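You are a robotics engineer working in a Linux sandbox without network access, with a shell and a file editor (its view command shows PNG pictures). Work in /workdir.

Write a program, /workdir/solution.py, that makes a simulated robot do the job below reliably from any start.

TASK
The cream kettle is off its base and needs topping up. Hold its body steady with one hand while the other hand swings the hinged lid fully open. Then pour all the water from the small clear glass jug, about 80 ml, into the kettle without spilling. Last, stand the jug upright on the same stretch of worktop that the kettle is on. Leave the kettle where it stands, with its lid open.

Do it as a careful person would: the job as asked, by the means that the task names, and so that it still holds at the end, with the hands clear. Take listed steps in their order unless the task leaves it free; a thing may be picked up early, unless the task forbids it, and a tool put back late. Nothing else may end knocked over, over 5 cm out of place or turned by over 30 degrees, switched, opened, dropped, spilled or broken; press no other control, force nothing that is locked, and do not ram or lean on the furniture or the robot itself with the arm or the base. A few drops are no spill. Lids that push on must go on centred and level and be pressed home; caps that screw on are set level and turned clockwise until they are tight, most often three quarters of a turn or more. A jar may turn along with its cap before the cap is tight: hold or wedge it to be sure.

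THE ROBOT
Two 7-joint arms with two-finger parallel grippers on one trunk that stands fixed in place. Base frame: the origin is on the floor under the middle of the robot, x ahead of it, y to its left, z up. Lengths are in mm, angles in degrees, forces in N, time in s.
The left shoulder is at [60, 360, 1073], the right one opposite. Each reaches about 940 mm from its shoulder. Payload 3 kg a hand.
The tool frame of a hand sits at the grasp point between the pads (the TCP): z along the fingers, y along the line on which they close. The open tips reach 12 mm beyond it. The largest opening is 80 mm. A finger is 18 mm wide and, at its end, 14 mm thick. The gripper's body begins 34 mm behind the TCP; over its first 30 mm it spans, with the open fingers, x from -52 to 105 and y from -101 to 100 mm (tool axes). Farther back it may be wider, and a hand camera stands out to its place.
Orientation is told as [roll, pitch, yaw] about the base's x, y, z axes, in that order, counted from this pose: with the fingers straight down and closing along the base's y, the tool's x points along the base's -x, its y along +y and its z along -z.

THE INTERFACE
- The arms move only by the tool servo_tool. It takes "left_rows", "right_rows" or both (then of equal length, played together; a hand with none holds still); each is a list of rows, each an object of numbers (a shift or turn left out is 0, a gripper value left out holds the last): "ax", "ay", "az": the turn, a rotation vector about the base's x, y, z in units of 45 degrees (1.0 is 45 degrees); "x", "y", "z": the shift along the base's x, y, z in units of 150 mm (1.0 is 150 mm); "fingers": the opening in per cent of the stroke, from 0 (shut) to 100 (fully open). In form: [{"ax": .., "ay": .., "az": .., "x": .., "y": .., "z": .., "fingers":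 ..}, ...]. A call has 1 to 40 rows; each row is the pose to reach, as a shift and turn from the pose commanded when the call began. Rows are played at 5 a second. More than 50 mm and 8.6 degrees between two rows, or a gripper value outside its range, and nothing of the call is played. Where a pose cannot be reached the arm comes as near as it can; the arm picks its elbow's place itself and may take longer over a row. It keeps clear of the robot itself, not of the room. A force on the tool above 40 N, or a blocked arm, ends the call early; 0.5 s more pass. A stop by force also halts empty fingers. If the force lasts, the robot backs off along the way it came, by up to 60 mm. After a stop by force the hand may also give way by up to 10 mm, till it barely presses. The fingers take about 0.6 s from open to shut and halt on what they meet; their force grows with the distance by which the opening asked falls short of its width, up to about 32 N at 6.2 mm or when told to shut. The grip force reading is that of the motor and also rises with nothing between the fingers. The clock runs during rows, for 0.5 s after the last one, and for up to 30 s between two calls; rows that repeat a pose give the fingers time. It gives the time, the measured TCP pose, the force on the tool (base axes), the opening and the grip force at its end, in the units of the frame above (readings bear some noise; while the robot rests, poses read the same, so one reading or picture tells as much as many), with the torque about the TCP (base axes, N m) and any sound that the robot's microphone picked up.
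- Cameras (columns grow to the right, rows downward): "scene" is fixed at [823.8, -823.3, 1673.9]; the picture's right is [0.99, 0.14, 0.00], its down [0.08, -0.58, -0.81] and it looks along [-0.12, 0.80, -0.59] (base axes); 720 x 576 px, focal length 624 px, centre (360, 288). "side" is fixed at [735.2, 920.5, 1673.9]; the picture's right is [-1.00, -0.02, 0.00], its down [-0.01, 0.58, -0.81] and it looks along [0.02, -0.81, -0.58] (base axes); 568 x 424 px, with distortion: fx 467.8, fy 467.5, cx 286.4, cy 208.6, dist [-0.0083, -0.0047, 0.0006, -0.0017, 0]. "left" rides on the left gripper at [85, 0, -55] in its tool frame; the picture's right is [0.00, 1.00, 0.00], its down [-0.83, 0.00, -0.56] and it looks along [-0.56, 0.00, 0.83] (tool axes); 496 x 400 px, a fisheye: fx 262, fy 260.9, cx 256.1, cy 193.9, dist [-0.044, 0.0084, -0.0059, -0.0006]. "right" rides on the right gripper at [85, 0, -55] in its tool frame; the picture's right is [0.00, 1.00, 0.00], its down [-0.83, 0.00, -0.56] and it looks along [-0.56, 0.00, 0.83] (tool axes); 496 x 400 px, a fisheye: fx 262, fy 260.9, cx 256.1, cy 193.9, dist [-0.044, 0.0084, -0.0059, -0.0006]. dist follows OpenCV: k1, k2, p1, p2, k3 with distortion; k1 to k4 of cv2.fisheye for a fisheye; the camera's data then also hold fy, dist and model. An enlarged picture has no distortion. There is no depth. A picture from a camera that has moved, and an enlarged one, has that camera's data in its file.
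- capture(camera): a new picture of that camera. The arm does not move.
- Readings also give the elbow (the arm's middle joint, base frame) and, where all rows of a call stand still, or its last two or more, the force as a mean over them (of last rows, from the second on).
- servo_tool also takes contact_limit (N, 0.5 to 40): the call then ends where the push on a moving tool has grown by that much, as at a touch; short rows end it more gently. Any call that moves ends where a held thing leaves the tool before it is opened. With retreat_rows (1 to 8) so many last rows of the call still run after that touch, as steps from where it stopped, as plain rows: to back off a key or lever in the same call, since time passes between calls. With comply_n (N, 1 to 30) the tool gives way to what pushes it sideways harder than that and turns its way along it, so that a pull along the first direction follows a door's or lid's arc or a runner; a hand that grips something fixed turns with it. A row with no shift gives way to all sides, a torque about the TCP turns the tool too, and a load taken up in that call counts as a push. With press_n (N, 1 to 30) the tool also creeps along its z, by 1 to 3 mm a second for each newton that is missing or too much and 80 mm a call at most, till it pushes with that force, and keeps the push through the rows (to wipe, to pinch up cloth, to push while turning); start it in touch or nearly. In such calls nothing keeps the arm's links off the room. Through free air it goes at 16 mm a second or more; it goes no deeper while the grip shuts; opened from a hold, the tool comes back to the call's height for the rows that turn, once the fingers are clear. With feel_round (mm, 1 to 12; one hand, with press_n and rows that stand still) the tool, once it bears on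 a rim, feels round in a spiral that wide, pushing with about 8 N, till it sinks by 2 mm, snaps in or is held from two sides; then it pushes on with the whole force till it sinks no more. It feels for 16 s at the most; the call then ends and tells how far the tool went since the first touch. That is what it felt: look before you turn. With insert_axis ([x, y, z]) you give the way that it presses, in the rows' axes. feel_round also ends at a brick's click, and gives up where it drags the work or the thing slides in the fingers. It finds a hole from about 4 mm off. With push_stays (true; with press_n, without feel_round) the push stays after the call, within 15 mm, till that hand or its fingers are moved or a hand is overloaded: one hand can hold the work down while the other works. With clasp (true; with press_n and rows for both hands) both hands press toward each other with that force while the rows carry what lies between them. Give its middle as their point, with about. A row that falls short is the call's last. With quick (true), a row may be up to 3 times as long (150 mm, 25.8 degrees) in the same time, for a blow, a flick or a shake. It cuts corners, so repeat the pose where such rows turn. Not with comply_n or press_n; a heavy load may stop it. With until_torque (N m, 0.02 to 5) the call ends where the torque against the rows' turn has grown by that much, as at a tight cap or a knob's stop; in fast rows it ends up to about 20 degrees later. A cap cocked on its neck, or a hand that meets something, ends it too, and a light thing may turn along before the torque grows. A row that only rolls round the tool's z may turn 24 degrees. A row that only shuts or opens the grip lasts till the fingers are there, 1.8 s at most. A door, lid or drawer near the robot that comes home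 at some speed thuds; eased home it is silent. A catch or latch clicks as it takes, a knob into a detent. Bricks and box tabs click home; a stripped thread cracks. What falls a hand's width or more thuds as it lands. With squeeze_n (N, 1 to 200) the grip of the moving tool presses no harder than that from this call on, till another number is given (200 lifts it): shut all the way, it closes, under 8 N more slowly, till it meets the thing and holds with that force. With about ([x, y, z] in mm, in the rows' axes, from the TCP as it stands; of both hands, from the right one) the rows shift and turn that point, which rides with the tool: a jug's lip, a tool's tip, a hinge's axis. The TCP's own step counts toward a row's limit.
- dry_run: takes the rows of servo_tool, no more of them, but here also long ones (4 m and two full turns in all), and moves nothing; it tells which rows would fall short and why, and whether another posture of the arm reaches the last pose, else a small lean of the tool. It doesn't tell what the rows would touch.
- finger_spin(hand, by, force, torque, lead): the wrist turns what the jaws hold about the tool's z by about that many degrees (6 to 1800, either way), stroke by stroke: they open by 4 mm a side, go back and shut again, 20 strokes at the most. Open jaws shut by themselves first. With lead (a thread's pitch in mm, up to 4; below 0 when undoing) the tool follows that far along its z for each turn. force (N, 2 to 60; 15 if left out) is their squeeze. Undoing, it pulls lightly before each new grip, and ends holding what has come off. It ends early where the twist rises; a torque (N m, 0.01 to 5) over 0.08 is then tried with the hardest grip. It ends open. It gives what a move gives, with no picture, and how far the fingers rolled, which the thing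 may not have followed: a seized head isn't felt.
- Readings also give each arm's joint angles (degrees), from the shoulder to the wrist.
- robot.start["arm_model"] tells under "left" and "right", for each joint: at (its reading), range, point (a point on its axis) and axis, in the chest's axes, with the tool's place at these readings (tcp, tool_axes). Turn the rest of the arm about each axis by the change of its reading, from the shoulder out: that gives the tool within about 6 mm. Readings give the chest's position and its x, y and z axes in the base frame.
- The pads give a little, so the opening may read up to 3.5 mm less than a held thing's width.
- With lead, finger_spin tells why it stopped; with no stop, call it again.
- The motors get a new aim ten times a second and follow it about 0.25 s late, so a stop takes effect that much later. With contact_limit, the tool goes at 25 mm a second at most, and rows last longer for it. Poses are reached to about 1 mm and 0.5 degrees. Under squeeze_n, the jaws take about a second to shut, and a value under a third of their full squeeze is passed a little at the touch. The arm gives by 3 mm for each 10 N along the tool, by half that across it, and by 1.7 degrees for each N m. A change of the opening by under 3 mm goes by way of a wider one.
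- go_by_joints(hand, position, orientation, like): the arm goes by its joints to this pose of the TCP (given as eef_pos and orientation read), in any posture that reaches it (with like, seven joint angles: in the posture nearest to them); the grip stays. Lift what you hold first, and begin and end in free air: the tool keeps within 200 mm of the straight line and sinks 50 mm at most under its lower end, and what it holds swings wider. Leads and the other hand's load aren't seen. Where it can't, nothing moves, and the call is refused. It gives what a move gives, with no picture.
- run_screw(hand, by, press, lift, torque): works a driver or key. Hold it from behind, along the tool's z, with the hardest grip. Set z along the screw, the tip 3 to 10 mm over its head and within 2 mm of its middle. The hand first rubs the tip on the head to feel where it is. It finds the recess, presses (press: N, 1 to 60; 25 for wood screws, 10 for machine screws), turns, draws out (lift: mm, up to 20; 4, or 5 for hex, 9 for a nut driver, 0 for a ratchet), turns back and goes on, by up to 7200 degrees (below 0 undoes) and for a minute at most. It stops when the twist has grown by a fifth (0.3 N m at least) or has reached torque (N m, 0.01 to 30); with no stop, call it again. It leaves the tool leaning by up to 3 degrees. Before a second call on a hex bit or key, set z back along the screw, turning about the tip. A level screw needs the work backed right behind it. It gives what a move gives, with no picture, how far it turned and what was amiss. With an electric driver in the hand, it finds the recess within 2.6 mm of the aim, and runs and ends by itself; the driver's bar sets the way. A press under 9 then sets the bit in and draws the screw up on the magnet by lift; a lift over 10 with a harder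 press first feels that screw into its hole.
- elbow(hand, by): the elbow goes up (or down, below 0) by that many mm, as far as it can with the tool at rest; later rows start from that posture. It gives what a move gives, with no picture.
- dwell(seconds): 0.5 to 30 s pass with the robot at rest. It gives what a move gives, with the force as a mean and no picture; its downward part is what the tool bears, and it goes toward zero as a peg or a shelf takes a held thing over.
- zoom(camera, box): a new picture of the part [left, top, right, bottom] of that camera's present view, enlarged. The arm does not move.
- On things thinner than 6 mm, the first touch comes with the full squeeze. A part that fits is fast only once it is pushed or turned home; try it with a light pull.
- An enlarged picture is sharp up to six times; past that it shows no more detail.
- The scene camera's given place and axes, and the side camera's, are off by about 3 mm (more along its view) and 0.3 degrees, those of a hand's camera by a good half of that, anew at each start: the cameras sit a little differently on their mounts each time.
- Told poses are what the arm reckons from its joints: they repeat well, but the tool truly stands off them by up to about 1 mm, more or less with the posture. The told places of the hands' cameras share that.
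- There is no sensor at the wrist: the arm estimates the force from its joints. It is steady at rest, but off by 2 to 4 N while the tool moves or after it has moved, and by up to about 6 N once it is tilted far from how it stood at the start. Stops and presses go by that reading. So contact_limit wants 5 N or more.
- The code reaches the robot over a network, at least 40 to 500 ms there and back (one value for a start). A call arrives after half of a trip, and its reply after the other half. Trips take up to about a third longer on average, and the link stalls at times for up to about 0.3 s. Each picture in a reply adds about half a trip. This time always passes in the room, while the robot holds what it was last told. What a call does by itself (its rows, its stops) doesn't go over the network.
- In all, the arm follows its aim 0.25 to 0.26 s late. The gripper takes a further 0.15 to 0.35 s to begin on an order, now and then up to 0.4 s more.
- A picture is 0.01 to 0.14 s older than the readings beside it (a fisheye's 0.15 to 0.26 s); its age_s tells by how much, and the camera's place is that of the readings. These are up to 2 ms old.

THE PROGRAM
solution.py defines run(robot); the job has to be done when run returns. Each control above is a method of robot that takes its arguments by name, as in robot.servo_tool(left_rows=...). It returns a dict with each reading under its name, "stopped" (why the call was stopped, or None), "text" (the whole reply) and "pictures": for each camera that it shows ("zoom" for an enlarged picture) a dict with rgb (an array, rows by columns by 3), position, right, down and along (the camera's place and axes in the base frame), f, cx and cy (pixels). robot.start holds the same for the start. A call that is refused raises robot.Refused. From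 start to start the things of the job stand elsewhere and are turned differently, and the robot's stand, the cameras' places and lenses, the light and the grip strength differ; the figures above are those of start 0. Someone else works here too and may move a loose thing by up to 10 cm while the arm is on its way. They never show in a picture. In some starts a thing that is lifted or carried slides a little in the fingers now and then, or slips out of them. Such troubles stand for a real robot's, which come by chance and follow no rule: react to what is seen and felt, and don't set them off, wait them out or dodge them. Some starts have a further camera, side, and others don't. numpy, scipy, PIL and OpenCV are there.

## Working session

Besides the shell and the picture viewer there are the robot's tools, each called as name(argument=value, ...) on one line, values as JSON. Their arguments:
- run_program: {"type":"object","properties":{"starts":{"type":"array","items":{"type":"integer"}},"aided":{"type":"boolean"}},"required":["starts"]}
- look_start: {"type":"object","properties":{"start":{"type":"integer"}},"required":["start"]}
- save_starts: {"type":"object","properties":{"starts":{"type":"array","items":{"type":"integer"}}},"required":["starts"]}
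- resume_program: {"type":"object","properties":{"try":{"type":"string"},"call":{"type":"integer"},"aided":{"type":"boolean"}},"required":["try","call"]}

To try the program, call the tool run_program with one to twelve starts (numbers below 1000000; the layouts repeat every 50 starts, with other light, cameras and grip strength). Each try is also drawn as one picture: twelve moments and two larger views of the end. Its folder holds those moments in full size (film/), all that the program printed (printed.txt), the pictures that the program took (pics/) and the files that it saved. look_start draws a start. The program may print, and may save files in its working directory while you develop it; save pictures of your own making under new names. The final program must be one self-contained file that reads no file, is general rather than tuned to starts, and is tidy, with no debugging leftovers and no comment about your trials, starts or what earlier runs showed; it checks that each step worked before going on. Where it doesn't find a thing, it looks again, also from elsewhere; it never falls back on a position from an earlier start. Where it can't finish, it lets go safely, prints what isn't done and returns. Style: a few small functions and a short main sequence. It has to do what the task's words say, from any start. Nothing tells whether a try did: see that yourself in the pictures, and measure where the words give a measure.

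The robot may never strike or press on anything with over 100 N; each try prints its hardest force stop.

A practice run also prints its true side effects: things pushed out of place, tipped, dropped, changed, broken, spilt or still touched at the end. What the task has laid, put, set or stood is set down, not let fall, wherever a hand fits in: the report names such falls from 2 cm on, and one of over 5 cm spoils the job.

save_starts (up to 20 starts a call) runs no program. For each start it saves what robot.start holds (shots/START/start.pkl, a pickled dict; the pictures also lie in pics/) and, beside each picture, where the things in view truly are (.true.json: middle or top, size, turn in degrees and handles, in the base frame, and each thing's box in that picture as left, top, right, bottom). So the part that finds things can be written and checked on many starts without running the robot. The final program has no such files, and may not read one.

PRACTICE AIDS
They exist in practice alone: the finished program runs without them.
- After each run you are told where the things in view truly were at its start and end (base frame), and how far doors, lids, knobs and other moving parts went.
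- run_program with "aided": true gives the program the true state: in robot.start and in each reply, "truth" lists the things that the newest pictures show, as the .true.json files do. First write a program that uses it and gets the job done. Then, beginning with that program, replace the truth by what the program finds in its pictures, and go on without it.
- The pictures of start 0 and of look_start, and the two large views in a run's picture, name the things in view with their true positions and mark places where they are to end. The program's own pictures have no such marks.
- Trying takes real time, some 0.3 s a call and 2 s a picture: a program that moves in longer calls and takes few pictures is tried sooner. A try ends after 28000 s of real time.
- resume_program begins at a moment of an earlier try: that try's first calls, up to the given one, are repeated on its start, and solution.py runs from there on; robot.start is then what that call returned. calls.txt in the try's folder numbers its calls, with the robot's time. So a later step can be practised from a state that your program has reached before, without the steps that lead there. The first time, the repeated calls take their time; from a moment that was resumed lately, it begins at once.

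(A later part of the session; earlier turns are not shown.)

```bash
cd /workdir && ls && wc -l parts/* && cat parts/10_head.py parts/20_vision.py
```

```text
__pycache__
build.sh
cal.py
core.py
dev.py
devrun.py
feas.py
fing.py
fing2.py
geo.py
lib.py
mont.py
ov.py
parts
pics
runs
sg.py
shots
solution.py
st1.py
st2.py
start0
summ.py
tracer.py
v
vt.py
why.py
  102 parts/10_head.py
  202 parts/20_vision.py
  354 parts/30_plan.py
   84 parts/40_arm.py
  173 parts/50_steps.py
  915 total
"""Open a kettle's lid with two hands, pour a jug of water in and stand the jug down.

Lengths are in mm and angles in degrees; poses are 4 x 4 matrices in the base frame.
The kettle's and the jug's frames sit in the middle of the foot, x toward the handle.
The worktop's frame sits in the middle of its stretch, x toward the wall, y toward the sink.
"""
from collections import namedtuple

import cv2
import numpy as np
from scipy.spatial.transform import Rotation

X, Y, Z = np.eye(3)
inv, norm = np.linalg.inv, np.linalg.norm
rng = np.random.default_rng(0)

TRIES = 10
WORKTOP_HEIGHT = 910
STRETCH = np.array([596, 747])
KETTLE_RIM = 196
HINGE = np.array([60., 0, 199])
KNOB = np.array([-14., 0, 222.5])
SPOUT = np.array([-76., 0, 195])
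SWITCH = np.array([[53., -93, 22], [59, -104, 22]])
LID_OPEN = 81
KETTLE_HANDLE = np.array([[64., 0, 178], [90, 0, 180], [104, 0, 177], [115, 0, 168], [121, 0, 153],
                          [126, 0, 76], [123, 0, 58], [111, 0, 46], [80, 0, 36]])
JUG_WAIST = 79
JUG_GAPS = 56, 69
JUG_LIP = np.array([33., 0, 99])
JUG_HANDLE = np.array([[32, 0, 73], [38, 0, 78.5], [45, 0, 80], [53, 0, 77], [58, 0, 69],
                       [59.5, 0, 58], [57, 0, 46], [52, 0, 36], [45, 0, 29]])


class Trouble(Exception):
    """A step did not work; the text says what is amiss."""


def check(condition, complaint):
    if not condition:
        raise Trouble(complaint)


# ---------------------------------------------------------------- geometry

def unit(v):
    return v / (norm(v, axis=-1, keepdims=True) + 1e-12)


def shift(way, by=1.0):
    offset = np.asarray(by, float)[..., None] * way
    pose = np.tile(np.eye(4), offset.shape[:-1] + (1, 1))
    pose[..., :3, 3] = offset
    return pose


def turn(axis, by=1.0):
    vector = np.asarray(by, float)[..., None] * axis
    pose = np.tile(np.eye(4), (vector.size // 3, 1, 1))
    pose[:, :3, :3] = Rotation.from_rotvec(vector.reshape(-1, 3), degrees=True).as_matrix()
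    return pose.reshape(vector.shape[:-1] + (4, 4))


def place(pose, points):
    return (pose[..., :3, :3] @ np.asarray(points, float)[..., None])[..., 0] + pose[..., :3, 3]


def change(start, goal):
    """The shift and the rotation vector, in base axes, that lead from one pose to another."""
    rotation = goal[..., :3, :3] @ start[..., :3, :3].swapaxes(-1, -2)
    return goal[..., :3, 3] - start[..., :3, 3], Rotation.from_matrix(rotation).as_rotvec(degrees=True)


def standing(x, y, yaw):
    return shift(X, x) @ shift(Y, y) @ shift(Z, WORKTOP_HEIGHT) @ turn(Z, yaw)


def bearing(vector):
    return np.degrees(np.arctan2(vector[..., 1], vector[..., 0]))


def heading(pose):
    return bearing(pose[..., 0])


def lean(pose):
    return np.degrees(np.arccos(pose[..., 2, 2].clip(-1, 1)))


def wrap(angle):
    return (angle + 180) % 360 - 180


def ring(radius, height, count=24, span=180):
    angles = (np.arange(count) + 0.5) * 2 * span / count - span
    return place(turn(Z, angles), [radius, 0, height])


def lid_swing(angle):
    return shift(HINGE) @ turn(Y, angle) @ shift(-HINGE)



# ---------------------------------------------------------------- outlines of the things

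# How a thing's logarithmic red, green and blue differ from those beside it.
DARK, WOOD, GLASS = (-0.6, -0.6, -0.4), (3, 0, -3), (-4, 0, 6)
GREEN, PINK, BLUE, WATER = (-5, 8.5, -3.5), (2, -3.4, 1.4), (-0.6, 0, 0.5), (-7, 1, 3)


def edge(line, colour, radius=0, depth=99):
    """Rows of point, tangent, colour, radius and depth, for a line with the colour on its left."""
    return np.c_[line, unit(np.gradient(line, axis=0)), np.tile([*colour, radius, depth], (len(line), 1))]


def tube(line, colour, radius):
    return np.r_[edge(line, colour, radius, radius), edge(line[::-1], colour, radius, radius)]


def ball(height, colour, radius):
    return edge(ring(0.1, height, 16), colour, radius, radius)


def spaced(line, count):
    lengths = np.r_[0, np.cumsum(norm(np.diff(line, axis=0), axis=1))]
    return np.transpose([np.interp((np.arange(count) + 0.5) / count, lengths / lengths[-1], column)
                         for column in np.transpose(line)])


PAD = spaced([(9, 32.5, -14.8), (9, 39, -14.8), (9, 48.8, -5.3), (9, 48.8, 9.7), (9, 39, 9.7)], 24)
PADS = np.r_[edge(PAD, DARK), edge(PAD[::-1] * [1, -1, 1], DARK)]
WORKTOP = edge(spaced([(-312, 700, 0), (-312, -380, 0), (308, -380, 0), (308, 402, 0),
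                       (-222, 402, 0), (-222, 700, 0)], 90), WOOD)
LID = edge(ring(57.7, 198.5, 24, 135), DARK, 1.2)
KETTLE = np.r_[LID, tube(spaced(KETTLE_HANDLE, 16), DARK, 11), tube(SWITCH, DARK, 11),
               edge(ring(77.5, 0.5), DARK, depth=4), edge(ring(77, 13)[::-1], DARK, depth=4)]
JUG = np.r_[tube(ring(32.2, 99), GLASS, 1.8), tube(spaced(JUG_HANDLE, 16), GREEN, 3.8), ball(35, GLASS, 43)]
BYSTANDERS = {"tea tin": (np.r_[ball(35, PINK, 38), ball(85, PINK, 42)], 52, 115),    # outline, radius, height
              "mug": (ball(40, BLUE, 42), 80, 100),
              "kettle's base": (edge(ring(88, 10), DARK, 5), 95, 25)}


# ---------------------------------------------------------------- matching outlines to pictures

def project(view, points):
    """Columns and rows of points in a picture; far off the picture where the lens doesn't reach."""
    x, y, z = np.moveaxis((points - view["position"]) @ view["axes"].T, -1, 0)
    aside = np.hypot(x, y) + 1e-6
    unseen = aside > 1.75 * z
    if view.get("model") == "fisheye":
        angle = np.arctan2(aside, z)
        scale = angle * np.polyval([*view["dist"][::-1], 1], angle ** 2) / aside
        x, y = x * scale, y * scale
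    else:
        x, y = x / np.maximum(z, 1), y / np.maximum(z, 1)
        if view.get("model"):
            k1, k2, p1, p2, k3 = view["dist"]
            square = np.minimum(x * x + y * y, 1)
            scale = np.polyval([k3, k2, k1, 1], square) + 2 * (p1 * y + p2 * x)
            x, y = x * scale + p2 * square, y * scale + p1 * square
    return np.where(unseen, -99, view["cx"] + view["f"] * x), view["cy"] + view.get("fy", view["f"]) * y


def colours(view, points, blur):
    """Logarithmic colours where the points appear, blurred over so many mm."""
    distance = norm(points.reshape(-1, 3)[::7].mean(0) - view["position"])
    size = 1 + 2 * min(20, int(blur * view["f"] / distance))
    image = cv2.blur(cv2.blur(view["logs"], (size, size)), (size, size))
    columns, rows = (part.reshape(len(points), -1).astype(np.float32) for part in project(view, points))
    return cv2.remap(image, columns, rows, cv2.INTER_LINEAR, borderValue=[np.nan] * 3).reshape(points.shape)


def behind_kettle(points, sights):
    nearest = -(points[:, :2] * sights[..., :2]).sum(-1) / (sights[..., :2] ** 2).sum(-1)
    under_rim = (KETTLE_RIM - points[:, 2]) / np.maximum(sights[..., 2], 1)
    x, y, z = np.moveaxis(points + np.minimum(nearest, under_rim).clip(0, 1)[..., None] * sights, -1, 0)
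    return (np.hypot(x, y) < 75 - 0.08 * z) & (under_rim > 0)


def match(view, outline, poses, reach):
    """How well the outline shows at each pose, up to 1, by the colours so many mm off its edges."""
    centres, tangents, tints, radii, depths = np.split(outline, [3, 6, 9, 10], 1)
    sights = place(inv(poses), view["position"])[:, None] - centres
    across = np.array([radii - np.minimum(depths, reach), radii + reach])
    points = centres + across * unit(np.cross(tangents, sights))[:, None]
    seen = colours(view, points @ poses[:, None, :3, :3].swapaxes(2, 3) + poses[:, None, None, :3, 3], 0.63 * reach)
    contrast = np.tanh(((seen[:, 0] - seen[:, 1]) * tints).sum(-1)) - 0.1
    if outline is KETTLE:
        contrast[behind_kettle(centres, sights)] = 0
    return np.nansum(contrast, 1) / len(centres)


def fit(views, outline, poses, coarsest, finest, jitter):
    """The best match that these first guesses lead to, by ever finer steps."""
    for reach in np.geomspace(coarsest, finest, 3 + int(5 * np.log(coarsest / finest))):
        poses = poses[np.argsort(-sum(match(view, outline, poses, reach) for view in views))]
        cell, count = min(reach, 15) ** 2 / 8, int(100 + 14 * min(reach, 15) ** 2)
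        firsts = np.unique(np.c_[poses[:, :2, 3], heading(poses) / 3] // cell, axis=0, return_index=True)[1]
        best = poses[np.sort(firsts)[:count // 12]]
        poses = np.r_[best[:10], best[(len(best) * rng.random(count) ** 1.5).astype(int)] @ jitter(count, reach)]
    return best[0]


def on_worktop(count, reach):
    """Random small moves of a standing thing; coarse ones may turn it any way."""
    sizes = reach * rng.uniform(0.15, 1, count)
    angles = rng.normal(0, sizes * np.where(sizes > 7, 8, 1))
    return shift(rng.normal(0, [1, 1, 0], (count, 3)), 0.7 * sizes) @ turn(Z, angles)


def on_floor(count, reach):
    return shift(rng.normal(0, [1, 1, 0], (count, 3)), 0.4 * reach) @ turn(Z, rng.normal(0, reach / 14, count))


def in_space(count, reach):
    return shift(rng.normal(size=(count, 3)), reach * rng.uniform(0.15, 1, count))


def scattered(frame, depth, width, yaw, count):
    spots = rng.uniform(-1, 1, (count, 3)) * [depth, width, 0]
    return frame @ shift(spots) @ turn(Z, rng.uniform(-yaw, yaw, count))


class Sighting:
    """A standing thing, fitted in each view by itself since each camera is off in its own way."""

    def __init__(self, views, outline, guess):
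        self.views, self.outline = views, outline
        self.fits = np.array([fit([view], outline, guess @ on_worktop(400, 7), 5, 1.2, on_worktop)
                              for view in views])
        self.scores = np.concatenate([match(view, outline, pose[None], 1.5) for view, pose in self])
        sights = np.array([view["position"] for view in views]) - place(guess, outline[:, :3].mean(0))
        trust = (1e-4 + (self.scores / 0.15 - 1).clip(0, 1)) / (1 + (norm(sights, axis=1) / 300) ** 2)
        level = unit(sights)[:, :2]
        weights = trust[:, None, None] * (np.eye(2) - 0.8 * level[:, :, None] * level[:, None])
        x, y = np.linalg.solve(weights.sum(0), (weights @ self.fits[:, :2, 3:]).sum(0))[:, 0]
        self.pose = standing(x, y, heading(guess) + np.average(heading(inv(guess) @ self.fits), weights=trust))
        self.fits[self.scores < 0.17] = self.pose
        self.sure = (self.scores - 0.15).clip(0).mean() > 0.04

    def __iter__(self):
        return zip(self.views, self.fits)

    def has_moved(self, views, hand):
        """Whether new views fit another place clearly better; only that hand's camera has changed its own."""
        views = [{**view, "position": view["position"] + (view["camera"] != hand) * change(pose, self.pose)[0]}
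                 for view, pose in zip(views, self.fits)]
        now = fit(views, self.outline, scattered(self.pose, 120, 120, 40, 2500), 10, 2, on_worktop)
        here, there = sum(match(view, self.outline, np.array([self.pose, now]), 2) for view in views)
        offset, rotation = change(self.pose, now)
        return here < 0.2 or (there > here + 0.1 and (norm(offset) > 4 or norm(rotation) > 5))


def lid_angle(kettle):
    """The angle at which the lid stands up, or 0 where it doesn't."""
    angles = np.arange(40, 96, 2)
    scores = sum((match(view, LID, pose @ lid_swing(angles), 5) - 0.15).clip(0) for view, pose in kettle)
    return angles[scores.argmax()] * (scores.max() > 0.3)


def holds_water(jug):
    """Whether the far edge of a water surface shows in the jug, at any level."""
    facing = [pose @ turn(Z, bearing(-place(inv(pose), view["position"]))) for view, pose in jug]
    edges = [edge(ring(np.interp(level, [5, 10, 23], [31, 35.5, 39.5]), level, 16, 55), WATER, depth=1)
             for level in range(5, 25)]
    return any(sum(match(view, far_edge, pose[None], 1.2)[0] > 0.3 for view, pose in zip(jug.views, facing))
               for far_edge in edges)


class Eyes:
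    """The cameras; those on the hands are set right by where they see their own open fingers."""

    def __init__(self, robot, arms):
        self.robot, self.errors = robot, {}
        for arm in arms:
            view = self.view(arm.side, robot.start["pictures"][arm.side])
            pads = fit([view], PADS, arm.pose @ in_space(500, 4), 3, 0.4, in_space)
            if match(view, PADS, pads[None], 1) > 0.45:
                self.errors[arm.side] = view["axes"] @ change(arm.pose, pads)[0]

    def view(self, camera, picture):
        axes = np.array([picture[name] for name in ("right", "down", "along")])
        return {**picture, "camera": camera, "axes": axes, "logs": np.log(picture["rgb"].astype(np.float32) + 12),
                "position": picture["position"] - self.errors.get(camera, np.zeros(3)) @ axes}

    def capture(self, camera):
        return self.view(camera, self.robot.capture(camera=camera)["pictures"][camera])

    def overview(self):
        return [self.capture(camera) for camera in self.robot.start["pictures"]]

    def close_up(self, view, points):
        """An enlarged picture round the points, or the same one where they aren't in it."""
        pixels, size = np.array(project(view, points)), view["rgb"].shape[1::-1]
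        low, high = pixels.min(1).clip(0, size), pixels.max(1).clip(0, size)
        if (high - low).min() < 25 or pixels.min() < -50:
            return view
        reply = self.robot.zoom(camera=view["camera"], box=np.r_[low, high].astype(int).tolist())
        return self.view(view["camera"], reply["pictures"]["zoom"])

    def inspect_jug(self, views, guess):
        bounds = place(guess, np.r_[ring(60, -5), ring(75, 105)])
        return Sighting([self.close_up(view, bounds) for view in views], JUG, guess)
```

```bash
cd /workdir && cat parts/30_plan.py
```

```text
# ---------------------------------------------------------------- obstacles

def solid(pose, foot, top, radius=0, padding=0):
    """A cylinder between two points of a frame, padded all round."""
    foot, top = place(pose, foot), place(pose, top)
    return (foot + top) / 2, unit(top - foot), norm(top - foot) / 2, radius, padding


def clearance(centres, radii, solids):
    """The least distance between each set of balls and the solids."""
    least = np.full(centres.shape[:-1], np.inf)
    squares = (centres ** 2).sum(-1)
    for middle, axis, half, radius, padding in solids:
        along = centres @ axis - middle @ axis
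        across = np.sqrt(abs(squares - centres @ (2 * middle) + middle @ middle - along ** 2))
        outside = np.maximum(across - radius, 0) ** 2 + np.maximum(abs(along) - half, 0) ** 2
        least = np.minimum(least, np.sqrt(outside) - padding)
    return (least - radii).min(-1)


def room_solids(worktop):
    return [solid(worktop, -900 * Z, 0 * Z, 3000),
            solid(worktop, 295 * X, 900 * X, 3000),                      # back wall
            solid(worktop, -1000 * Y, -1900 * Y, 3000),                  # side wall
            solid(worktop, [255, -247, 150], [310, -247, 150], 60),      # plug
            solid(worktop, [150, 680, 0], [150, 680, 370], 120)]         # tap


def kettle_solids(kettle):
    body = [solid(kettle, 0 * Z, top * Z, radius) for top, radius in ((80, 78), (145, 72), (KETTLE_RIM, 64))]
    bends = KETTLE_HANDLE[[0, 2, 4, 6, 8]]
    handle = [solid(kettle, a, b, padding=12) for a, b in zip(bends, bends[1:])]
    spout = solid(kettle, [-60, 0, 170], [-60, 0, KETTLE_RIM], 21)
    switch = solid(kettle, SWITCH[0] * Z, SWITCH[1], padding=24)
    return body + handle + [spout, switch]


def lid_solids(kettle, angle):
    lid = kettle @ lid_swing(angle)
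    return [solid(lid, [3, 0, 194], [3, 0, 207], 58), solid(lid, KNOB - 15 * Z, KNOB + 5 * Z, 12)]


def jug_solids(jug):
    """The belly, the neck and then the parts of the handle."""
    bends = JUG_HANDLE[[1, 3, 5, 7]]
    handle = [solid(jug, a, b, padding=5) for a, b in zip(bends, bends[1:])]
    return [solid(jug, 0 * Z, 60 * Z, 43), solid(jug, 0 * Z, 100 * Z, 34)] + handle


# ---------------------------------------------------------------- the arms' model

HAND_BALLS = np.array([(0, y, z, 23) for y in np.linspace(-82, 82, 9) for z in (-55, -88)]
                      + [(0, 0, -135, 50), (0, 65, -130, 28), (0, -80, -108, 26), (-38, 0, -58, 21),
                         (-38, 0, -74, 21), (93, 0, -67, 20), (62, 0, -83, 12), (42, 0, -91, 12)])
TRUNK = [solid(np.eye(4), -900 * X, 150 * X, 3000)] + [
    solid(shift(Y, y), 60 * X, 60 * X + 1450 * Z, 150) for y in (-360, 360)]
LOOKOUTS = np.array([(410, 420, 1420, -25), (480, 170, 1390, 0), (560, 330, 1380, -40)])    # x, y, z, yaw on the left
JUG_BALLS = np.array([(0, 0, 33, 44), (0, 0, 80, 39), (48, 0, 68, 17), (48, 0, 45, 15)])


def finger_balls(gap):
    return np.array([(0, side * (gap / 2 + out), z, 7) for side in (-1, 1) for out, z in ((7, 0), (17, -22))])


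def jug_balls(grasp):
    return np.c_[place(inv(grasp), JUG_BALLS[:, :3]), JUG_BALLS[:, 3]]


class Chain:
    """An arm's kinematics and shape, for many postures at once."""

    def __init__(self, start, side):
        model = start["arm_model"][side]
        chest = shift(np.array(start["chest position"]))
        chest[:3, :3] = np.transpose(start["chest axes"])
        tool = shift(np.array(model["tcp"]))
        tool[:3, :3] = Rotation.from_matrix(np.transpose(model["tool_axes"])).as_matrix()
        self.tool, self.reference = chest @ tool, np.array(model["at"])
        self.points, self.axes = place(chest, model["point"]), unit(model["axis"] @ chest[:3, :3].T)
        self.low, self.high = (np.array(model["range"]) + [6, -6]).T
        self.low[3], self.high[3], self.high[5] = 36, 160, 155    # neither stretched nor folded up
        self.ball_links, self.ball_centres, self.ball_radii = map(np.array, zip(*self.link_balls()))
        x, y, z, yaw = (LOOKOUTS * ([1, 1, 1, 1] if side == "left" else [1, -1, 1, -1])).T
        self.lookouts = self.solve(shift(np.c_[x, y, z]) @ turn(Z, yaw) @ turn(Y, 180),
                                   np.tile([0, -20, 0, 85, 0, 110, 0], (len(x), 1)), 20)[0]
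        self.rest = self.lookouts[0]

    def link_balls(self):
        shoulder, bend, elbow, wrist, _, flange = self.points[1:]
        upper, fore = unit(bend - shoulder), self.axes[4] * np.sign(self.axes[4] @ (wrist - elbow))
        forearm = (290, 0, 64), (220, 0, 60), (170, 45, 50), (120, 80, 40), (60, 88, 42), (0, 78, 58), (0, 5, 62)
        return ([(1, shoulder + by * upper, 70) for by in (0, 90, 180, 250)]
                + [(2, elbow + by * self.axes[3], 64) for by in (-50, 50)]
                + [(4, wrist - back * fore - out * self.axes[5], radius) for back, out, radius in forearm]
                + [(5, flange - by * self.tool[:3, 2], 52) for by in (65, 105, 145)])

    def links(self, joints):
        angles = np.radians(joints - self.reference)[..., None, None]
        cross = np.cross(np.eye(3), self.axes[:, None])
        twist = np.zeros((7, 4, 4))
        twist[:, :3, :3], twist[:, :3, 3] = cross, np.cross(self.points, self.axes)
        links = np.eye(4) + np.sin(angles) * twist + (1 - np.cos(angles)) * (twist @ twist)
        for i in range(1, 7):
            links[..., i, :, :] = links[..., i - 1, :, :] @ links[..., i, :, :]
        return links

    def pose(self, joints):
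        return self.links(joints)[..., 6, :, :] @ self.tool

    def balls(self, joints, extra):
        """Centres and radii of the arm's balls; the extra ones are given in the tool's frame."""
        links, hand = self.links(joints), np.r_[HAND_BALLS, extra]
        tool = links[..., 6, :, :] @ self.tool
        centres = (place(links[..., self.ball_links, :, :], self.ball_centres),
                   hand[:, :3] @ tool[..., :3, :3].swapaxes(-1, -2) + tool[..., None, :3, 3])
        return np.concatenate(centres, -2), np.r_[self.ball_radii, hand[:, 3]]

    def room(self, joints, extra, solids):
        centres, radii = self.balls(joints, extra)
        hand = len(self.ball_radii)
        return np.minimum(clearance(centres, radii, solids), clearance(centres[..., hand:, :], radii[hand:], TRUNK))

    def solve(self, goals, joints, steps, ease=0.0):
        """Postures for the goals by least joint motion, and which of them reach their goal."""
        for left in range(steps, -1, -1):
            links = self.links(joints)
            tool = links[:, 6] @ self.tool
            offset, rotation = change(tool, goals)
            error = np.c_[offset / 300, np.radians(rotation)]
            size = norm(error, axis=1, keepdims=True)
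            if not left:
                return joints, size[:, 0] < 0.003
            axes = (links[..., :3, :3] @ self.axes[..., None])[..., 0]
            levers = (tool[:, None, :3, 3] - place(links, self.points)) / 300
            columns = np.concatenate([np.cross(axes, levers), axes], 2)
            rows = columns.swapaxes(1, 2)
            drift = -ease * (left > 4) * self.travel(joints)[..., None] ** 5
            wanted = (error / np.maximum(1, 2 * size))[..., None] - rows @ drift
            step = drift + columns @ np.linalg.solve(rows @ columns + 1e-3 * np.eye(6), wanted)
            joints = np.clip(joints + np.degrees(step[..., 0]), self.low, self.high)

    def travel(self, joints):
        return (2 * joints - self.low - self.high) / (self.high - self.low)

    def strain(self, joints):
        away = ((joints - self.rest) / [110, 130, 110, 200, 200, 250, 400]) ** 2
        return (self.travel(joints) ** 10 + away).sum(-1)

    def follow(self, paths, seeds=None, ease=0.1):
        """The numbers of the paths that the tool can follow, and the postures along each."""
        if seeds is None:
            seeds = self.rest + rng.normal(size=(len(paths), 7)) * [25, 15, 30, 10, 50, 20, 90]
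        joints, good = self.solve(paths[:, 0], np.clip(seeds, self.low, self.high), 25, ease)
        kept, tracks = np.flatnonzero(good), joints[good, None]
        for step in range(1, paths.shape[1]):
            joints, good = self.solve(paths[kept, step], tracks[:, -1], 4)
            good &= abs(joints - tracks[:, -1]).max(1) < 28
            kept, tracks = kept[good], np.concatenate([tracks, joints[:, None]], 1)[good]
        return kept, tracks


# ---------------------------------------------------------------- planning

Way = namedtuple("Way", "cost number path joints")
PART_GAP = 56
TILTS = np.linspace(0, 124, 13)
STREAM = [solid(np.eye(4), 0 * Z, end) for end in ([8, 0, -130], [45, 0, -130], [18, 0, -25])]


def crowding(room, least=6):
    """The cost of passing obstacles at that distance."""
    return np.where(room < least, np.inf, 4 * np.exp(np.minimum(least - room, 0) / 10))


def ranked(chain, paths, costs, extra, solids, seeds=None):
    """Cost, path and postures of each path that is in reach and clear, best first."""
    kept, tracks = chain.follow(paths, seeds)
    room = chain.room(tracks, extra, solids).min(1)
    costs = costs[kept] + chain.strain(tracks).max(1) + crowding(room)
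    return [Way(costs[i], kept[i], paths[kept[i]], tracks[i]) for i in np.argsort(costs) if np.isfinite(costs[i])]


def approach(grasps, length):
    return grasps[..., None, :, :] @ shift(Z, np.linspace(-length, 0, 4))


def either_way(count):
    return turn(Z, rng.choice([0, 180], count))


def viewing_plans(chain, target, solids, count):
    """Postures from which the hand's camera has a free, steep view of a point."""
    slant, (around, roll) = rng.uniform(0, 40, count), rng.uniform(-180, 180, (2, count))
    camera = shift(np.array([85, 0, -55])) @ turn(Y, -24)
    poses = shift(target) @ turn(Z, around) @ turn(Y, 180 - slant) @ turn(Z, roll) @ shift(Z, -250) @ inv(camera)
    sight = np.c_[place(camera, np.outer([60, 110, 160], Z)), [30, 35, 40]]
    ways = ranked(chain, poses[:, None], (slant / 25) ** 2, np.r_[finger_balls(80), sight], solids)
    return [(way.cost, way.joints[0]) for way in ways]


def handle_paths(count):
    """Random ways to take the kettle by its handle, in its frame, and their costs."""
    at = rng.choice([1.3, 2, 2.5, 3, 3.5, 4.1, 4.2, 4.35, 4.5, 4.7], count)
    point, ahead, behind = (np.transpose([np.interp(at + by, range(9), line) for line in KETTLE_HANDLE.T])
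                            for by in (0, 0.3, -0.3))
    bend = np.degrees(np.arctan2(*(behind - ahead).T[::2]))
    around, slant = rng.uniform(-100, 100, count), rng.uniform(-50, 50, count)
    grasps = shift(point) @ turn(Y, bend) @ turn(Z, around) @ turn(Y, slant - 90) @ either_way(count)
    return approach(grasps, 75), (around / 90) ** 2 + (slant / 70) ** 2 + 0.4 * (at < 4)


def spout_paths(count):
    """Random ways to pinch the kettle's wall at the spout, one finger inside and one under it."""
    slant, aside = rng.uniform(58, 68, count), rng.uniform(-8, 8, count)
    grasps = shift(SPOUT) @ turn(Z, aside) @ turn(Y, 180 - slant) @ turn(Z, 90) @ either_way(count)
    return approach(grasps, 60), 2 + ((slant - 62) / 8) ** 2 + (aside / 10) ** 2


def lid_paths(count):
    """Random ways to take the knob, swing the lid up and draw back; the knob rolls between the pads."""
    first, last = rng.uniform(-45, 40, count), rng.uniform(-5, 70, count)
    poses = (shift(place(lid_swing(np.linspace(0, LID_OPEN, 9)), KNOB))
             @ turn(Y, 180 + np.linspace(first, last, 9).T) @ either_way(count)[:, None] @ shift(Z, -3))
    paths = np.concatenate([approach(poses[:, 0], 60)[:, :3], poses, poses[:, -1:] @ shift(Z, [-25, -50])], 1)
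    rolled = LID_OPEN - last + first
    return paths, (first / 50) ** 2 + (rolled / 100) ** 2 + ((LID_OPEN - last) / 90) ** 8


def arm_solids(chain, joints, gap=80):
    return [(centre, Z, 0, 0, radius) for centre, radius in zip(*chain.balls(joints, finger_balls(gap)))]


def lid_plans(holder, opener, kettle, solids, count):
    """Pairs of a hold on the kettle and a swing of the lid that keep clear of each other."""
    solids = solids + kettle_solids(kettle) + lid_solids(kettle, 0)
    paths, costs = lid_paths(count)
    swings = ranked(opener, kettle @ paths, costs, finger_balls(PART_GAP), solids)
    swings = swings[:30] + swings[30::max(1, len(swings) // 50)]
    if not swings:
        return []
    solids = solids + lid_solids(kettle, LID_OPEN)
    paths, costs = handle_paths(3 * count)
    holds = ranked(holder, kettle @ paths, costs, finger_balls(PART_GAP), solids)[:60]
    paths, costs = spout_paths(count // 2)
    holds += ranked(holder, kettle @ paths, costs, np.empty((0, 4)), solids)[:30]
    centres, radii = opener.balls(np.array([swing.joints for swing in swings]), finger_balls(PART_GAP))
    plans = []
    for hold in holds:
        room = clearance(centres, radii, arm_solids(holder, hold.joints[-1], 24)).min(1)
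        costs = hold.cost + np.array([swing.cost for swing in swings]) + crowding(room, 18)
        plans.append((costs.min(), hold, swings[costs.argmin()]))
    return [plan for plan in plans if np.isfinite(plan[0])]


def waist_paths(count):
    """Random ways to take the jug by its waist and lift it, in its frame, the palm just short of the rim."""
    pitch = rng.uniform(5, 55, count)
    short = np.maximum(34 * np.cos(np.radians(pitch)) + 21 * np.sin(np.radians(pitch)) - 34, 2.5)
    grasps = (shift(Z, JUG_WAIST) @ turn(Z, rng.uniform(-180, 180, count)) @ turn(Y, 90 + pitch)
              @ either_way(count) @ shift(Z, -short))
    return lifting(grasps), ((pitch - 30) / 50) ** 2


def lifting(grasps):
    return np.concatenate([approach(grasps, 90), shift(Z, [35, 70]) @ grasps[:, None]], 1)


def pour_paths(kettle, grasps):
    """For each grasp, a random way to tip the jug so that the stream misses the hand and lands mid-kettle."""
    count = len(grasps)
    aside, toward = rng.uniform(-90, 90, count), rng.uniform(-180, 180, count)
    height, aim = rng.uniform(45, 125, count), rng.uniform([-16, -9, 0], [3, 9, 0], (count, 3))
    lip = bearing(grasps[..., 2]) + aside
    tipping = turn(Y, TILTS) @ (shift(-JUG_LIP) @ turn(Z, -lip) @ grasps)[:, None]
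    heights = KETTLE_RIM + height[:, None] + (200 - height[:, None]) * (1 - TILTS / 72).clip(0)
    paths = kettle @ (shift(aim) @ turn(Z, toward) @ shift(X, -2.3 * np.sqrt(height)))[:, None] @ shift(Z, heights) @ tipping
    hand = np.r_[HAND_BALLS, finger_balls(63)]
    dry = clearance(place(tipping[:, TILTS > 70, None], hand[:, :3]), hand[:, 3], STREAM).min(1)
    over_handle = np.exp(-(wrap(lip) / 35) ** 2)
    return paths, ((height / 65) ** 2 + ((abs(aside) - 70) / 60) ** 2 + (norm(aim + 5 * X, axis=1) / 16) ** 2
                   + over_handle + crowding(dry, 10) / 2)


def pour_plans(chain, kettle, grasps, seeds, solids):
    """Ways to pour with these grasps, each with the number of its grasp, best first."""
    paths, costs = pour_paths(kettle, grasps)
    near = kettle_solids(kettle) + lid_solids(kettle, LID_OPEN)
    jugs = paths @ inv(grasps)[:, None]
    room = np.minimum(clearance(place(paths[:, :, None], HAND_BALLS[:, :3]), HAND_BALLS[:, 3], near),
                      clearance(place(jugs[:, :, None], JUG_BALLS[:, :3]), JUG_BALLS[:, 3], near)).min(1)
    costs = costs + crowding(room, 10)
    clear = np.flatnonzero(np.isfinite(costs))
    ways = ranked(chain, paths[clear], costs[clear], finger_balls(60), solids + near, seeds[clear])
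    return [(clear[way.number], way) for way in ways]


def jug_plans(chain, jug, kettle, solids, count):
    """Ways to pick the jug up that also allow a pour, with their costs."""
    paths, costs = waist_paths(count)
    around = solids + kettle_solids(kettle) + lid_solids(kettle, LID_OPEN) + jug_solids(jug)[2:]
    picks = ranked(chain, jug @ paths, costs, finger_balls(72), around)
    if not picks:
        return []
    picks = [picks[i] for i in (len(picks) * rng.random(5 * count) ** 1.5).astype(int)]
    grasps = inv(jug) @ np.array([pick.path[3] for pick in picks])
    seeds = np.array([pick.joints[-1] for pick in picks])
    pours = pour_plans(chain, kettle, grasps, seeds + rng.normal(0, 12, seeds.shape), solids)
    return [(picks[i].cost + pour.cost + (abs(pour.joints[0] - seeds[i]).max() / 90) ** 2, picks[i], pour)
            for i, pour in pours]


def on_stretch(worktop, jugs, margin):
    return (abs((inv(worktop) @ jugs)[..., :2, 3]) < STRETCH / 2 - margin).all(-1)


def landing_plans(chain, worktop, jug, grasp, seed, solids, count):
    """Ways to stand the jug well inside the stretch, near where it stood; each is a lift in reverse."""
    moves = shift(rng.normal(0, [1, 1, 0], (count, 3)), rng.uniform(0, 110, count)) @ turn(Z, rng.normal(0, 25, count))
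    room = clearance(place((jug @ moves)[:, None], JUG_BALLS[:, :3]), JUG_BALLS[:, 3], solids[1:])
    costs = (norm(moves[:, :3, 3], axis=1) / 120) ** 2 + (heading(moves) / 60) ** 2 + crowding(room, 12)
    costs[~on_stretch(worktop, jug @ moves, 70)] = np.inf
    return ranked(chain, lifting(jug @ moves @ grasp), costs, finger_balls(80), solids, np.tile(seed, (count, 1)))


def detours(chain, corners, size):
    """Random variations of routes, with their stops shifted in space, bent at the joints or pulled straight."""
    stops = corners[:, 1:-1]
    amounts = rng.random((3, len(corners), 1, 1)) ** 2 * rng.random((3,) + stops.shape[:2] + (1,))
    bent = (stops + amounts[0] * ((corners[:, :-2] + corners[:, 2:]) / 2 - stops)
            + amounts[1] * rng.normal(0, 40 * size, (len(corners), 1, 7))).reshape(-1, 7)
    offsets = size * amounts[2] * rng.normal([0, 0, 200], 200, (len(corners), 1, 3))
    stops = chain.solve(shift(offsets.reshape(-1, 3)) @ chain.pose(bent), bent, 3)[0].reshape(stops.shape)
    return np.concatenate([corners[:, :1], stops, corners[:, -1:]], 1)


def route(chain, start, goal, solids, grasp=None):
    """Postures between which the arm can go straight by its joints; a held jug stays upright."""
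    extra = finger_balls(80) if grasp is None else jug_balls(grasp)
    ends = chain.room(np.array([start, goal]), extra, solids)
    corners = np.linspace(start, goal, 5)[None]
    for size in [1, 1, 1, 0.7, 0.5, 0.4, 0.3, 0.2, 0.2, 2] * 4:
        joints = np.linspace(corners[:, :-1], corners[:, 1:], 14, axis=2).reshape(len(corners), -1, 7)
        wanted = np.minimum(ends[0] + 0.4 * abs(joints - start).max(-1), ends[1] + 0.4 * abs(joints - goal).max(-1))
        room = chain.room(joints, extra, solids)
        tilt = 0 * room if grasp is None else lean(chain.pose(joints) @ inv(grasp))
        faults = (np.minimum(wanted - 4, 20) - room).clip(0) + (tilt - 30).clip(0)
        unease = (np.minimum(wanted, 45) - room).clip(0) + (tilt - 12).clip(0)
        best = np.argsort(norm(np.diff(corners, axis=1), axis=2).sum(1) + (5 * faults + 0.3 * unease).sum(1))[:5]
        if not faults[best[0]].any() and (len(corners) == 1 or size > 1):
            return corners[best[0], 1:] if size > 1 else [goal]
        corners = np.r_[corners[best], detours(chain, corners[rng.choice(best, 70)], size)]
    raise Trouble("there is no free way for the arm")
```

```bash
cd /workdir && cat parts/40_arm.py parts/50_steps.py
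```

```text
# ---------------------------------------------------------------- moving the arms

class Arm:
    """One arm of the robot; the newest readings are shared by both."""

    def __init__(self, robot, side, readings):
        self.robot, self.side, self.readings = robot, side, readings
        self.chain = Chain(robot.start, side)
        self.grasp = None       # the tool's pose in the jug's frame while it carries the jug
        self.way_out = 0        # how far the hand has to draw back before it can move freely

    def reading(self, name):
        return np.array(self.readings[f"{self.side}_{name}"])

    @property
    def joints(self):
        return self.reading("joint angles")

    @property
    def gap(self):
        return float(self.reading("finger_gap"))

    @property
    def pose(self):
        roll, pitch, yaw = self.reading("orientation")
        return shift(self.reading("eef_pos")) @ turn(Z, yaw) @ turn(Y, pitch) @ turn(X, roll) @ turn(Y, 180)

    def servo(self, rows, **options):
        self.readings.update(self.robot.servo_tool(**{f"{self.side}_rows": rows}, **options))
        return not self.readings["stopped"]

    def grip(self, gap, force=200):
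        self.servo([{"fingers": gap / 0.8}] * 3, squeeze_n=force)
        return self.gap

    def slide(self, goals, speed=100, spin=30, **options):
        """Move the tool straight from goal to goal (mm/s, degrees/s); tells whether it arrived."""
        poses, last = [], self.pose
        for goal in np.reshape(goals, (-1, 4, 4)):
            offset, rotation = change(last, goal)
            count = max(1, round(5 * max(norm(offset) / speed, norm(rotation) / spin) + 0.3))
            parts = np.arange(1, count + 1) / count
            poses += list(shift(offset, parts) @ shift(last[:3, 3]) @ turn(rotation, parts)
                          @ shift(-last[:3, 3]) @ last)
            last = goal
        for first in range(0, len(poses), 40):
            offsets, rotations = change(self.pose, np.array(poses[first:first + 40]))
            rows = [dict(zip(("x", "y", "z", "ax", "ay", "az"), row))
                    for row in np.c_[offsets / 150, rotations / 45].tolist()]
            if not self.servo(rows, **options):
                return False
        offset, rotation = change(self.pose, last)
        return norm(offset) < 5 and norm(rotation) < 3

    def swing(self, corners):
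        """Go through these postures, in legs short enough to keep to the planned way."""
        for corner in corners:
            legs = 1 + int(abs((corner - self.joints) * [1, 1, 1, 1, 0.7, 0.7, 0.3]).max() / 45)
            for joints in np.linspace(self.joints, corner, legs + 1)[1:]:
                goal = self.chain.pose(joints)
                angles = Rotation.from_matrix((goal @ turn(Y, 180))[:3, :3]).as_euler("xyz", degrees=True)
                try:
                    self.readings.update(self.robot.go_by_joints(
                        hand=self.side, position=goal[:3, 3].tolist(), orientation=angles.tolist(),
                        like=joints.tolist()))
                    arrived = not self.readings["stopped"]
                except self.robot.Refused:
                    arrived = self.slide(self.chain.pose(np.linspace(self.joints, joints, 5)[1:]))
                check(arrived, f"the {self.side} arm was stopped on its way")

    def take(self, path, opening, widths, force=200):
        """Go in along the path and shut the fingers on something of such a width."""
        self.grip(opening)
        self.way_out = norm(change(path[0], path[-1])[0])
        check(self.slide(path, contact_limit=15), f"the {self.side} hand met something on its way in")
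        check(widths[0] < self.grip(0, force) < widths[1], f"the {self.side} hand missed its hold")

    def let_go(self):
        if self.way_out:
            self.grip(min(self.gap + 28, 80))
            self.slide(self.pose @ shift(Z, -self.way_out), 70)
        self.grasp, self.way_out = None, 0


# ---------------------------------------------------------------- the job

class Kitchen:
    """The arms, the cameras and what was last seen of the things."""

    def __init__(self, robot):
        readings = dict(robot.start)
        self.robot, self.arms = robot, [Arm(robot, side, readings) for side in ("left", "right")]
        self.eyes = Eyes(robot, self.arms)
        self.worktop = self.kettle = self.jug = None
        self.fixtures, self.lid = [], 0
        self.lid_open = self.jug_empty = self.jug_placed = False

    def find(self, views, outline, coarsest, count):
        guesses = scattered(self.worktop @ shift(Y, 40), 300, 430, 180, count)
        return fit(views, outline, guesses, coarsest, coarsest / 3, on_worktop)

    def survey(self):
        views = self.eyes.overview()
        if self.worktop is None:
            found = fit(views, WORKTOP, scattered(standing(550, 0, 0), 500, 850, 100, 6000), 80, 8, on_floor)
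            check(sum(match(view, WORKTOP, found[None], 8) for view in views) > 0.6, "the worktop isn't seen")
            self.worktop = found
        self.fixtures = room_solids(self.worktop) + [solid(self.find(views, outline, 21, 2000), 0 * Z, height * Z, radius)
                                                     for outline, radius, height in BYSTANDERS.values()]
        kettle = Sighting(views, KETTLE, self.find(views, KETTLE, 16, 5000))
        check(kettle.sure, "the kettle isn't seen")
        self.kettle, self.lid = kettle, lid_angle(kettle)
        self.lid_open = self.lid > 72
        jug = Sighting(views, JUG, self.find(views, JUG, 12, 9000))
        check(jug.sure, "the jug isn't seen standing")
        self.jug = jug
        self.jug_empty = self.jug_empty and not holds_water(self.eyes.inspect_jug(views, jug.pose))
        self.jug_placed = self.jug_empty and on_stretch(self.worktop, jug.pose, 45)

    def measure(self, thing, top):
        """Sharpen a thing's pose by a close look from above."""
        joints, arm = best_plan(
            lambda count: [(*plan, a) for a in self.arms
                           for plan in viewing_plans(a.chain, place(thing.pose, top), self.obstacles(a), count)],
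            "no hand can look at the thing from above")
        self.go(arm, joints)
        self.robot.dwell(seconds=0.5)
        views = [self.eyes.capture(arm.side)]
        seen = self.eyes.inspect_jug(views, thing.pose) if thing is self.jug else Sighting(views, KETTLE, thing.pose)
        check(seen.sure, "a closer look doesn't show the thing where it was")
        thing.pose = seen.pose
        self.go(arm, arm.chain.rest)

    def confirm(self, thing, arm, name):
        check(not thing.has_moved(self.eyes.overview(), arm.side), f"the {name} isn't where it was")

    def other_arm(self, arm):
        other = self.arms[arm is self.arms[0]]
        return arm_solids(other.chain, other.joints, other.gap)

    def obstacles(self, arm):
        solids = self.fixtures + self.other_arm(arm)
        if self.kettle:
            solids += kettle_solids(self.kettle.pose) + lid_solids(self.kettle.pose, self.lid)
        return solids + (jug_solids(self.jug.pose) if self.jug and arm.grasp is None else [])

    def go(self, arm, joints):
        if abs(joints - arm.joints).max() > 8:
            arm.swing(route(arm.chain, arm.joints, joints, self.obstacles(arm), arm.grasp))

    def undone(self):
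        steps = (("opening the lid", self.lid_open), ("pouring the water", self.jug_empty),
                 ("standing the jug down", self.jug_placed))
        return [name for name, done in steps if not done]


def best_plan(planner, complaint):
    """The cheapest plan; the search widens while it has found only awkward ones."""
    plans = []
    for count, enough in ((700, 7), (1500, 11), (1500, 14), (1500, 0)):
        plans = sorted(plans + planner(count), key=lambda plan: plan[0])[:1]
        if plans and plans[0][0] < enough:
            break
    check(plans, complaint)
    return plans[0][1:]


def open_lid(kitchen):
    kitchen.measure(kitchen.kettle, [40, 0, 200])
    kettle, solids = kitchen.kettle.pose, kitchen.fixtures + jug_solids(kitchen.jug.pose)
    hold, swing, holder, opener = best_plan(
        lambda count: [(*plan, a, b) for a, b in (kitchen.arms, kitchen.arms[::-1])
                       for plan in lid_plans(a.chain, b.chain, kettle, solids, count)],
        "the kettle is out of reach for two hands")
    by_spout = (inv(kettle) @ hold.path[-1])[0, 3] < 0
    kitchen.go(holder, hold.joints[0])
    kitchen.confirm(kitchen.kettle, holder, "kettle")
    holder.take(hold.path, *((36, (3, 19)) if by_spout else (PART_GAP, (18, 29))))
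    kitchen.go(opener, swing.joints[0])
    opener.take(swing.path[:4], PART_GAP, (19, 27), 13)
    kitchen.lid = LID_OPEN
    check(opener.slide(swing.path[4:12], 25, 15) and opener.gap > 10, "the lid didn't follow the hand")
    for arm in (opener, holder):
        arm.let_go()
        kitchen.go(arm, arm.chain.rest)


def pour_water(kitchen):
    kitchen.measure(kitchen.jug, [10, 0, 100])
    kettle, jug = kitchen.kettle.pose, kitchen.jug.pose
    pick, pour, arm = best_plan(
        lambda count: [(*plan, a) for a in kitchen.arms
                       for plan in jug_plans(a.chain, jug, kettle, kitchen.fixtures + kitchen.other_arm(a), count)],
        "the jug is out of reach for a pour")
    kitchen.go(arm, pick.joints[0])
    kitchen.confirm(kitchen.jug, arm, "jug")
    arm.take(pick.path[:4], 80, JUG_GAPS)
    arm.grasp, kitchen.lift_posture = inv(jug) @ pick.path[3], pick.joints[-1]
    check(arm.slide(pick.path[4:], 45) and arm.gap > JUG_GAPS[0], "the jug didn't come up with the hand")
    if not kitchen.jug_empty:
        kitchen.go(arm, pour.joints[0])
        kitchen.confirm(kitchen.kettle, arm, "kettle")
        kitchen.jug_empty = arm.slide(pour.path[:7], 60, 20) and arm.slide(pour.path[7:], 60, 6)
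        kitchen.robot.dwell(seconds=1.5)
        reached = norm(change(arm.pose, pour.path)[1], axis=1).argmin()
        check(arm.slide(pour.path[reached::-1]) and kitchen.jug_empty, "the pour was cut short")
    stand_jug(kitchen, arm)


def stand_jug(kitchen, arm):
    landing, = best_plan(
        lambda count: [(way.cost, way) for way in landing_plans(
            arm.chain, kitchen.worktop, kitchen.jug.pose, arm.grasp, kitchen.lift_posture, kitchen.obstacles(arm), count)],
        "there is no free place for the jug")
    kitchen.go(arm, landing.joints[-1])
    arm.slide([landing.path[-1], shift(Z, 20) @ landing.path[3]], 50)
    arm.slide(shift(Z, -1) @ landing.path[3], 15, contact_limit=8)
    check(norm(change(arm.pose, landing.path[3])[0]) < 15, "the jug didn't reach the worktop")
    kitchen.jug.pose = landing.path[3] @ inv(arm.grasp)
    arm.let_go()


def clear_hands(kitchen):
    """Stand a held jug down, let go of everything and raise the hands, the upper one first."""
    for arm in sorted(kitchen.arms, key=lambda arm: -arm.pose[2, 3]):
        if arm.grasp is not None and arm.gap > 3:
            stand_jug(kitchen, arm)
        arm.let_go()
        kitchen.go(arm, arm.chain.rest)


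def look_around(kitchen, lookout=0):
    """Survey the worktop, if need be from other places."""
    for arm in kitchen.arms:
        kitchen.go(arm, arm.chain.lookouts[lookout])
    try:
        kitchen.survey()
    except Trouble:
        if lookout + 1 == len(LOOKOUTS):
            raise
        look_around(kitchen, lookout + 1)
        clear_hands(kitchen)


def run(robot):
    kitchen = Kitchen(robot)
    for tries_left in range(TRIES, -1, -1):
        try:
            clear_hands(kitchen)
            look_around(kitchen)
            if not kitchen.undone() or not tries_left:
                break
            (pour_water if kitchen.lid_open else open_lid)(kitchen)
        except (Trouble, robot.Refused) as trouble:
            print(f"Setback: {trouble}.")
    print(f"Not done: {', '.join(kitchen.undone())}." if kitchen.undone() else "Done.")
```

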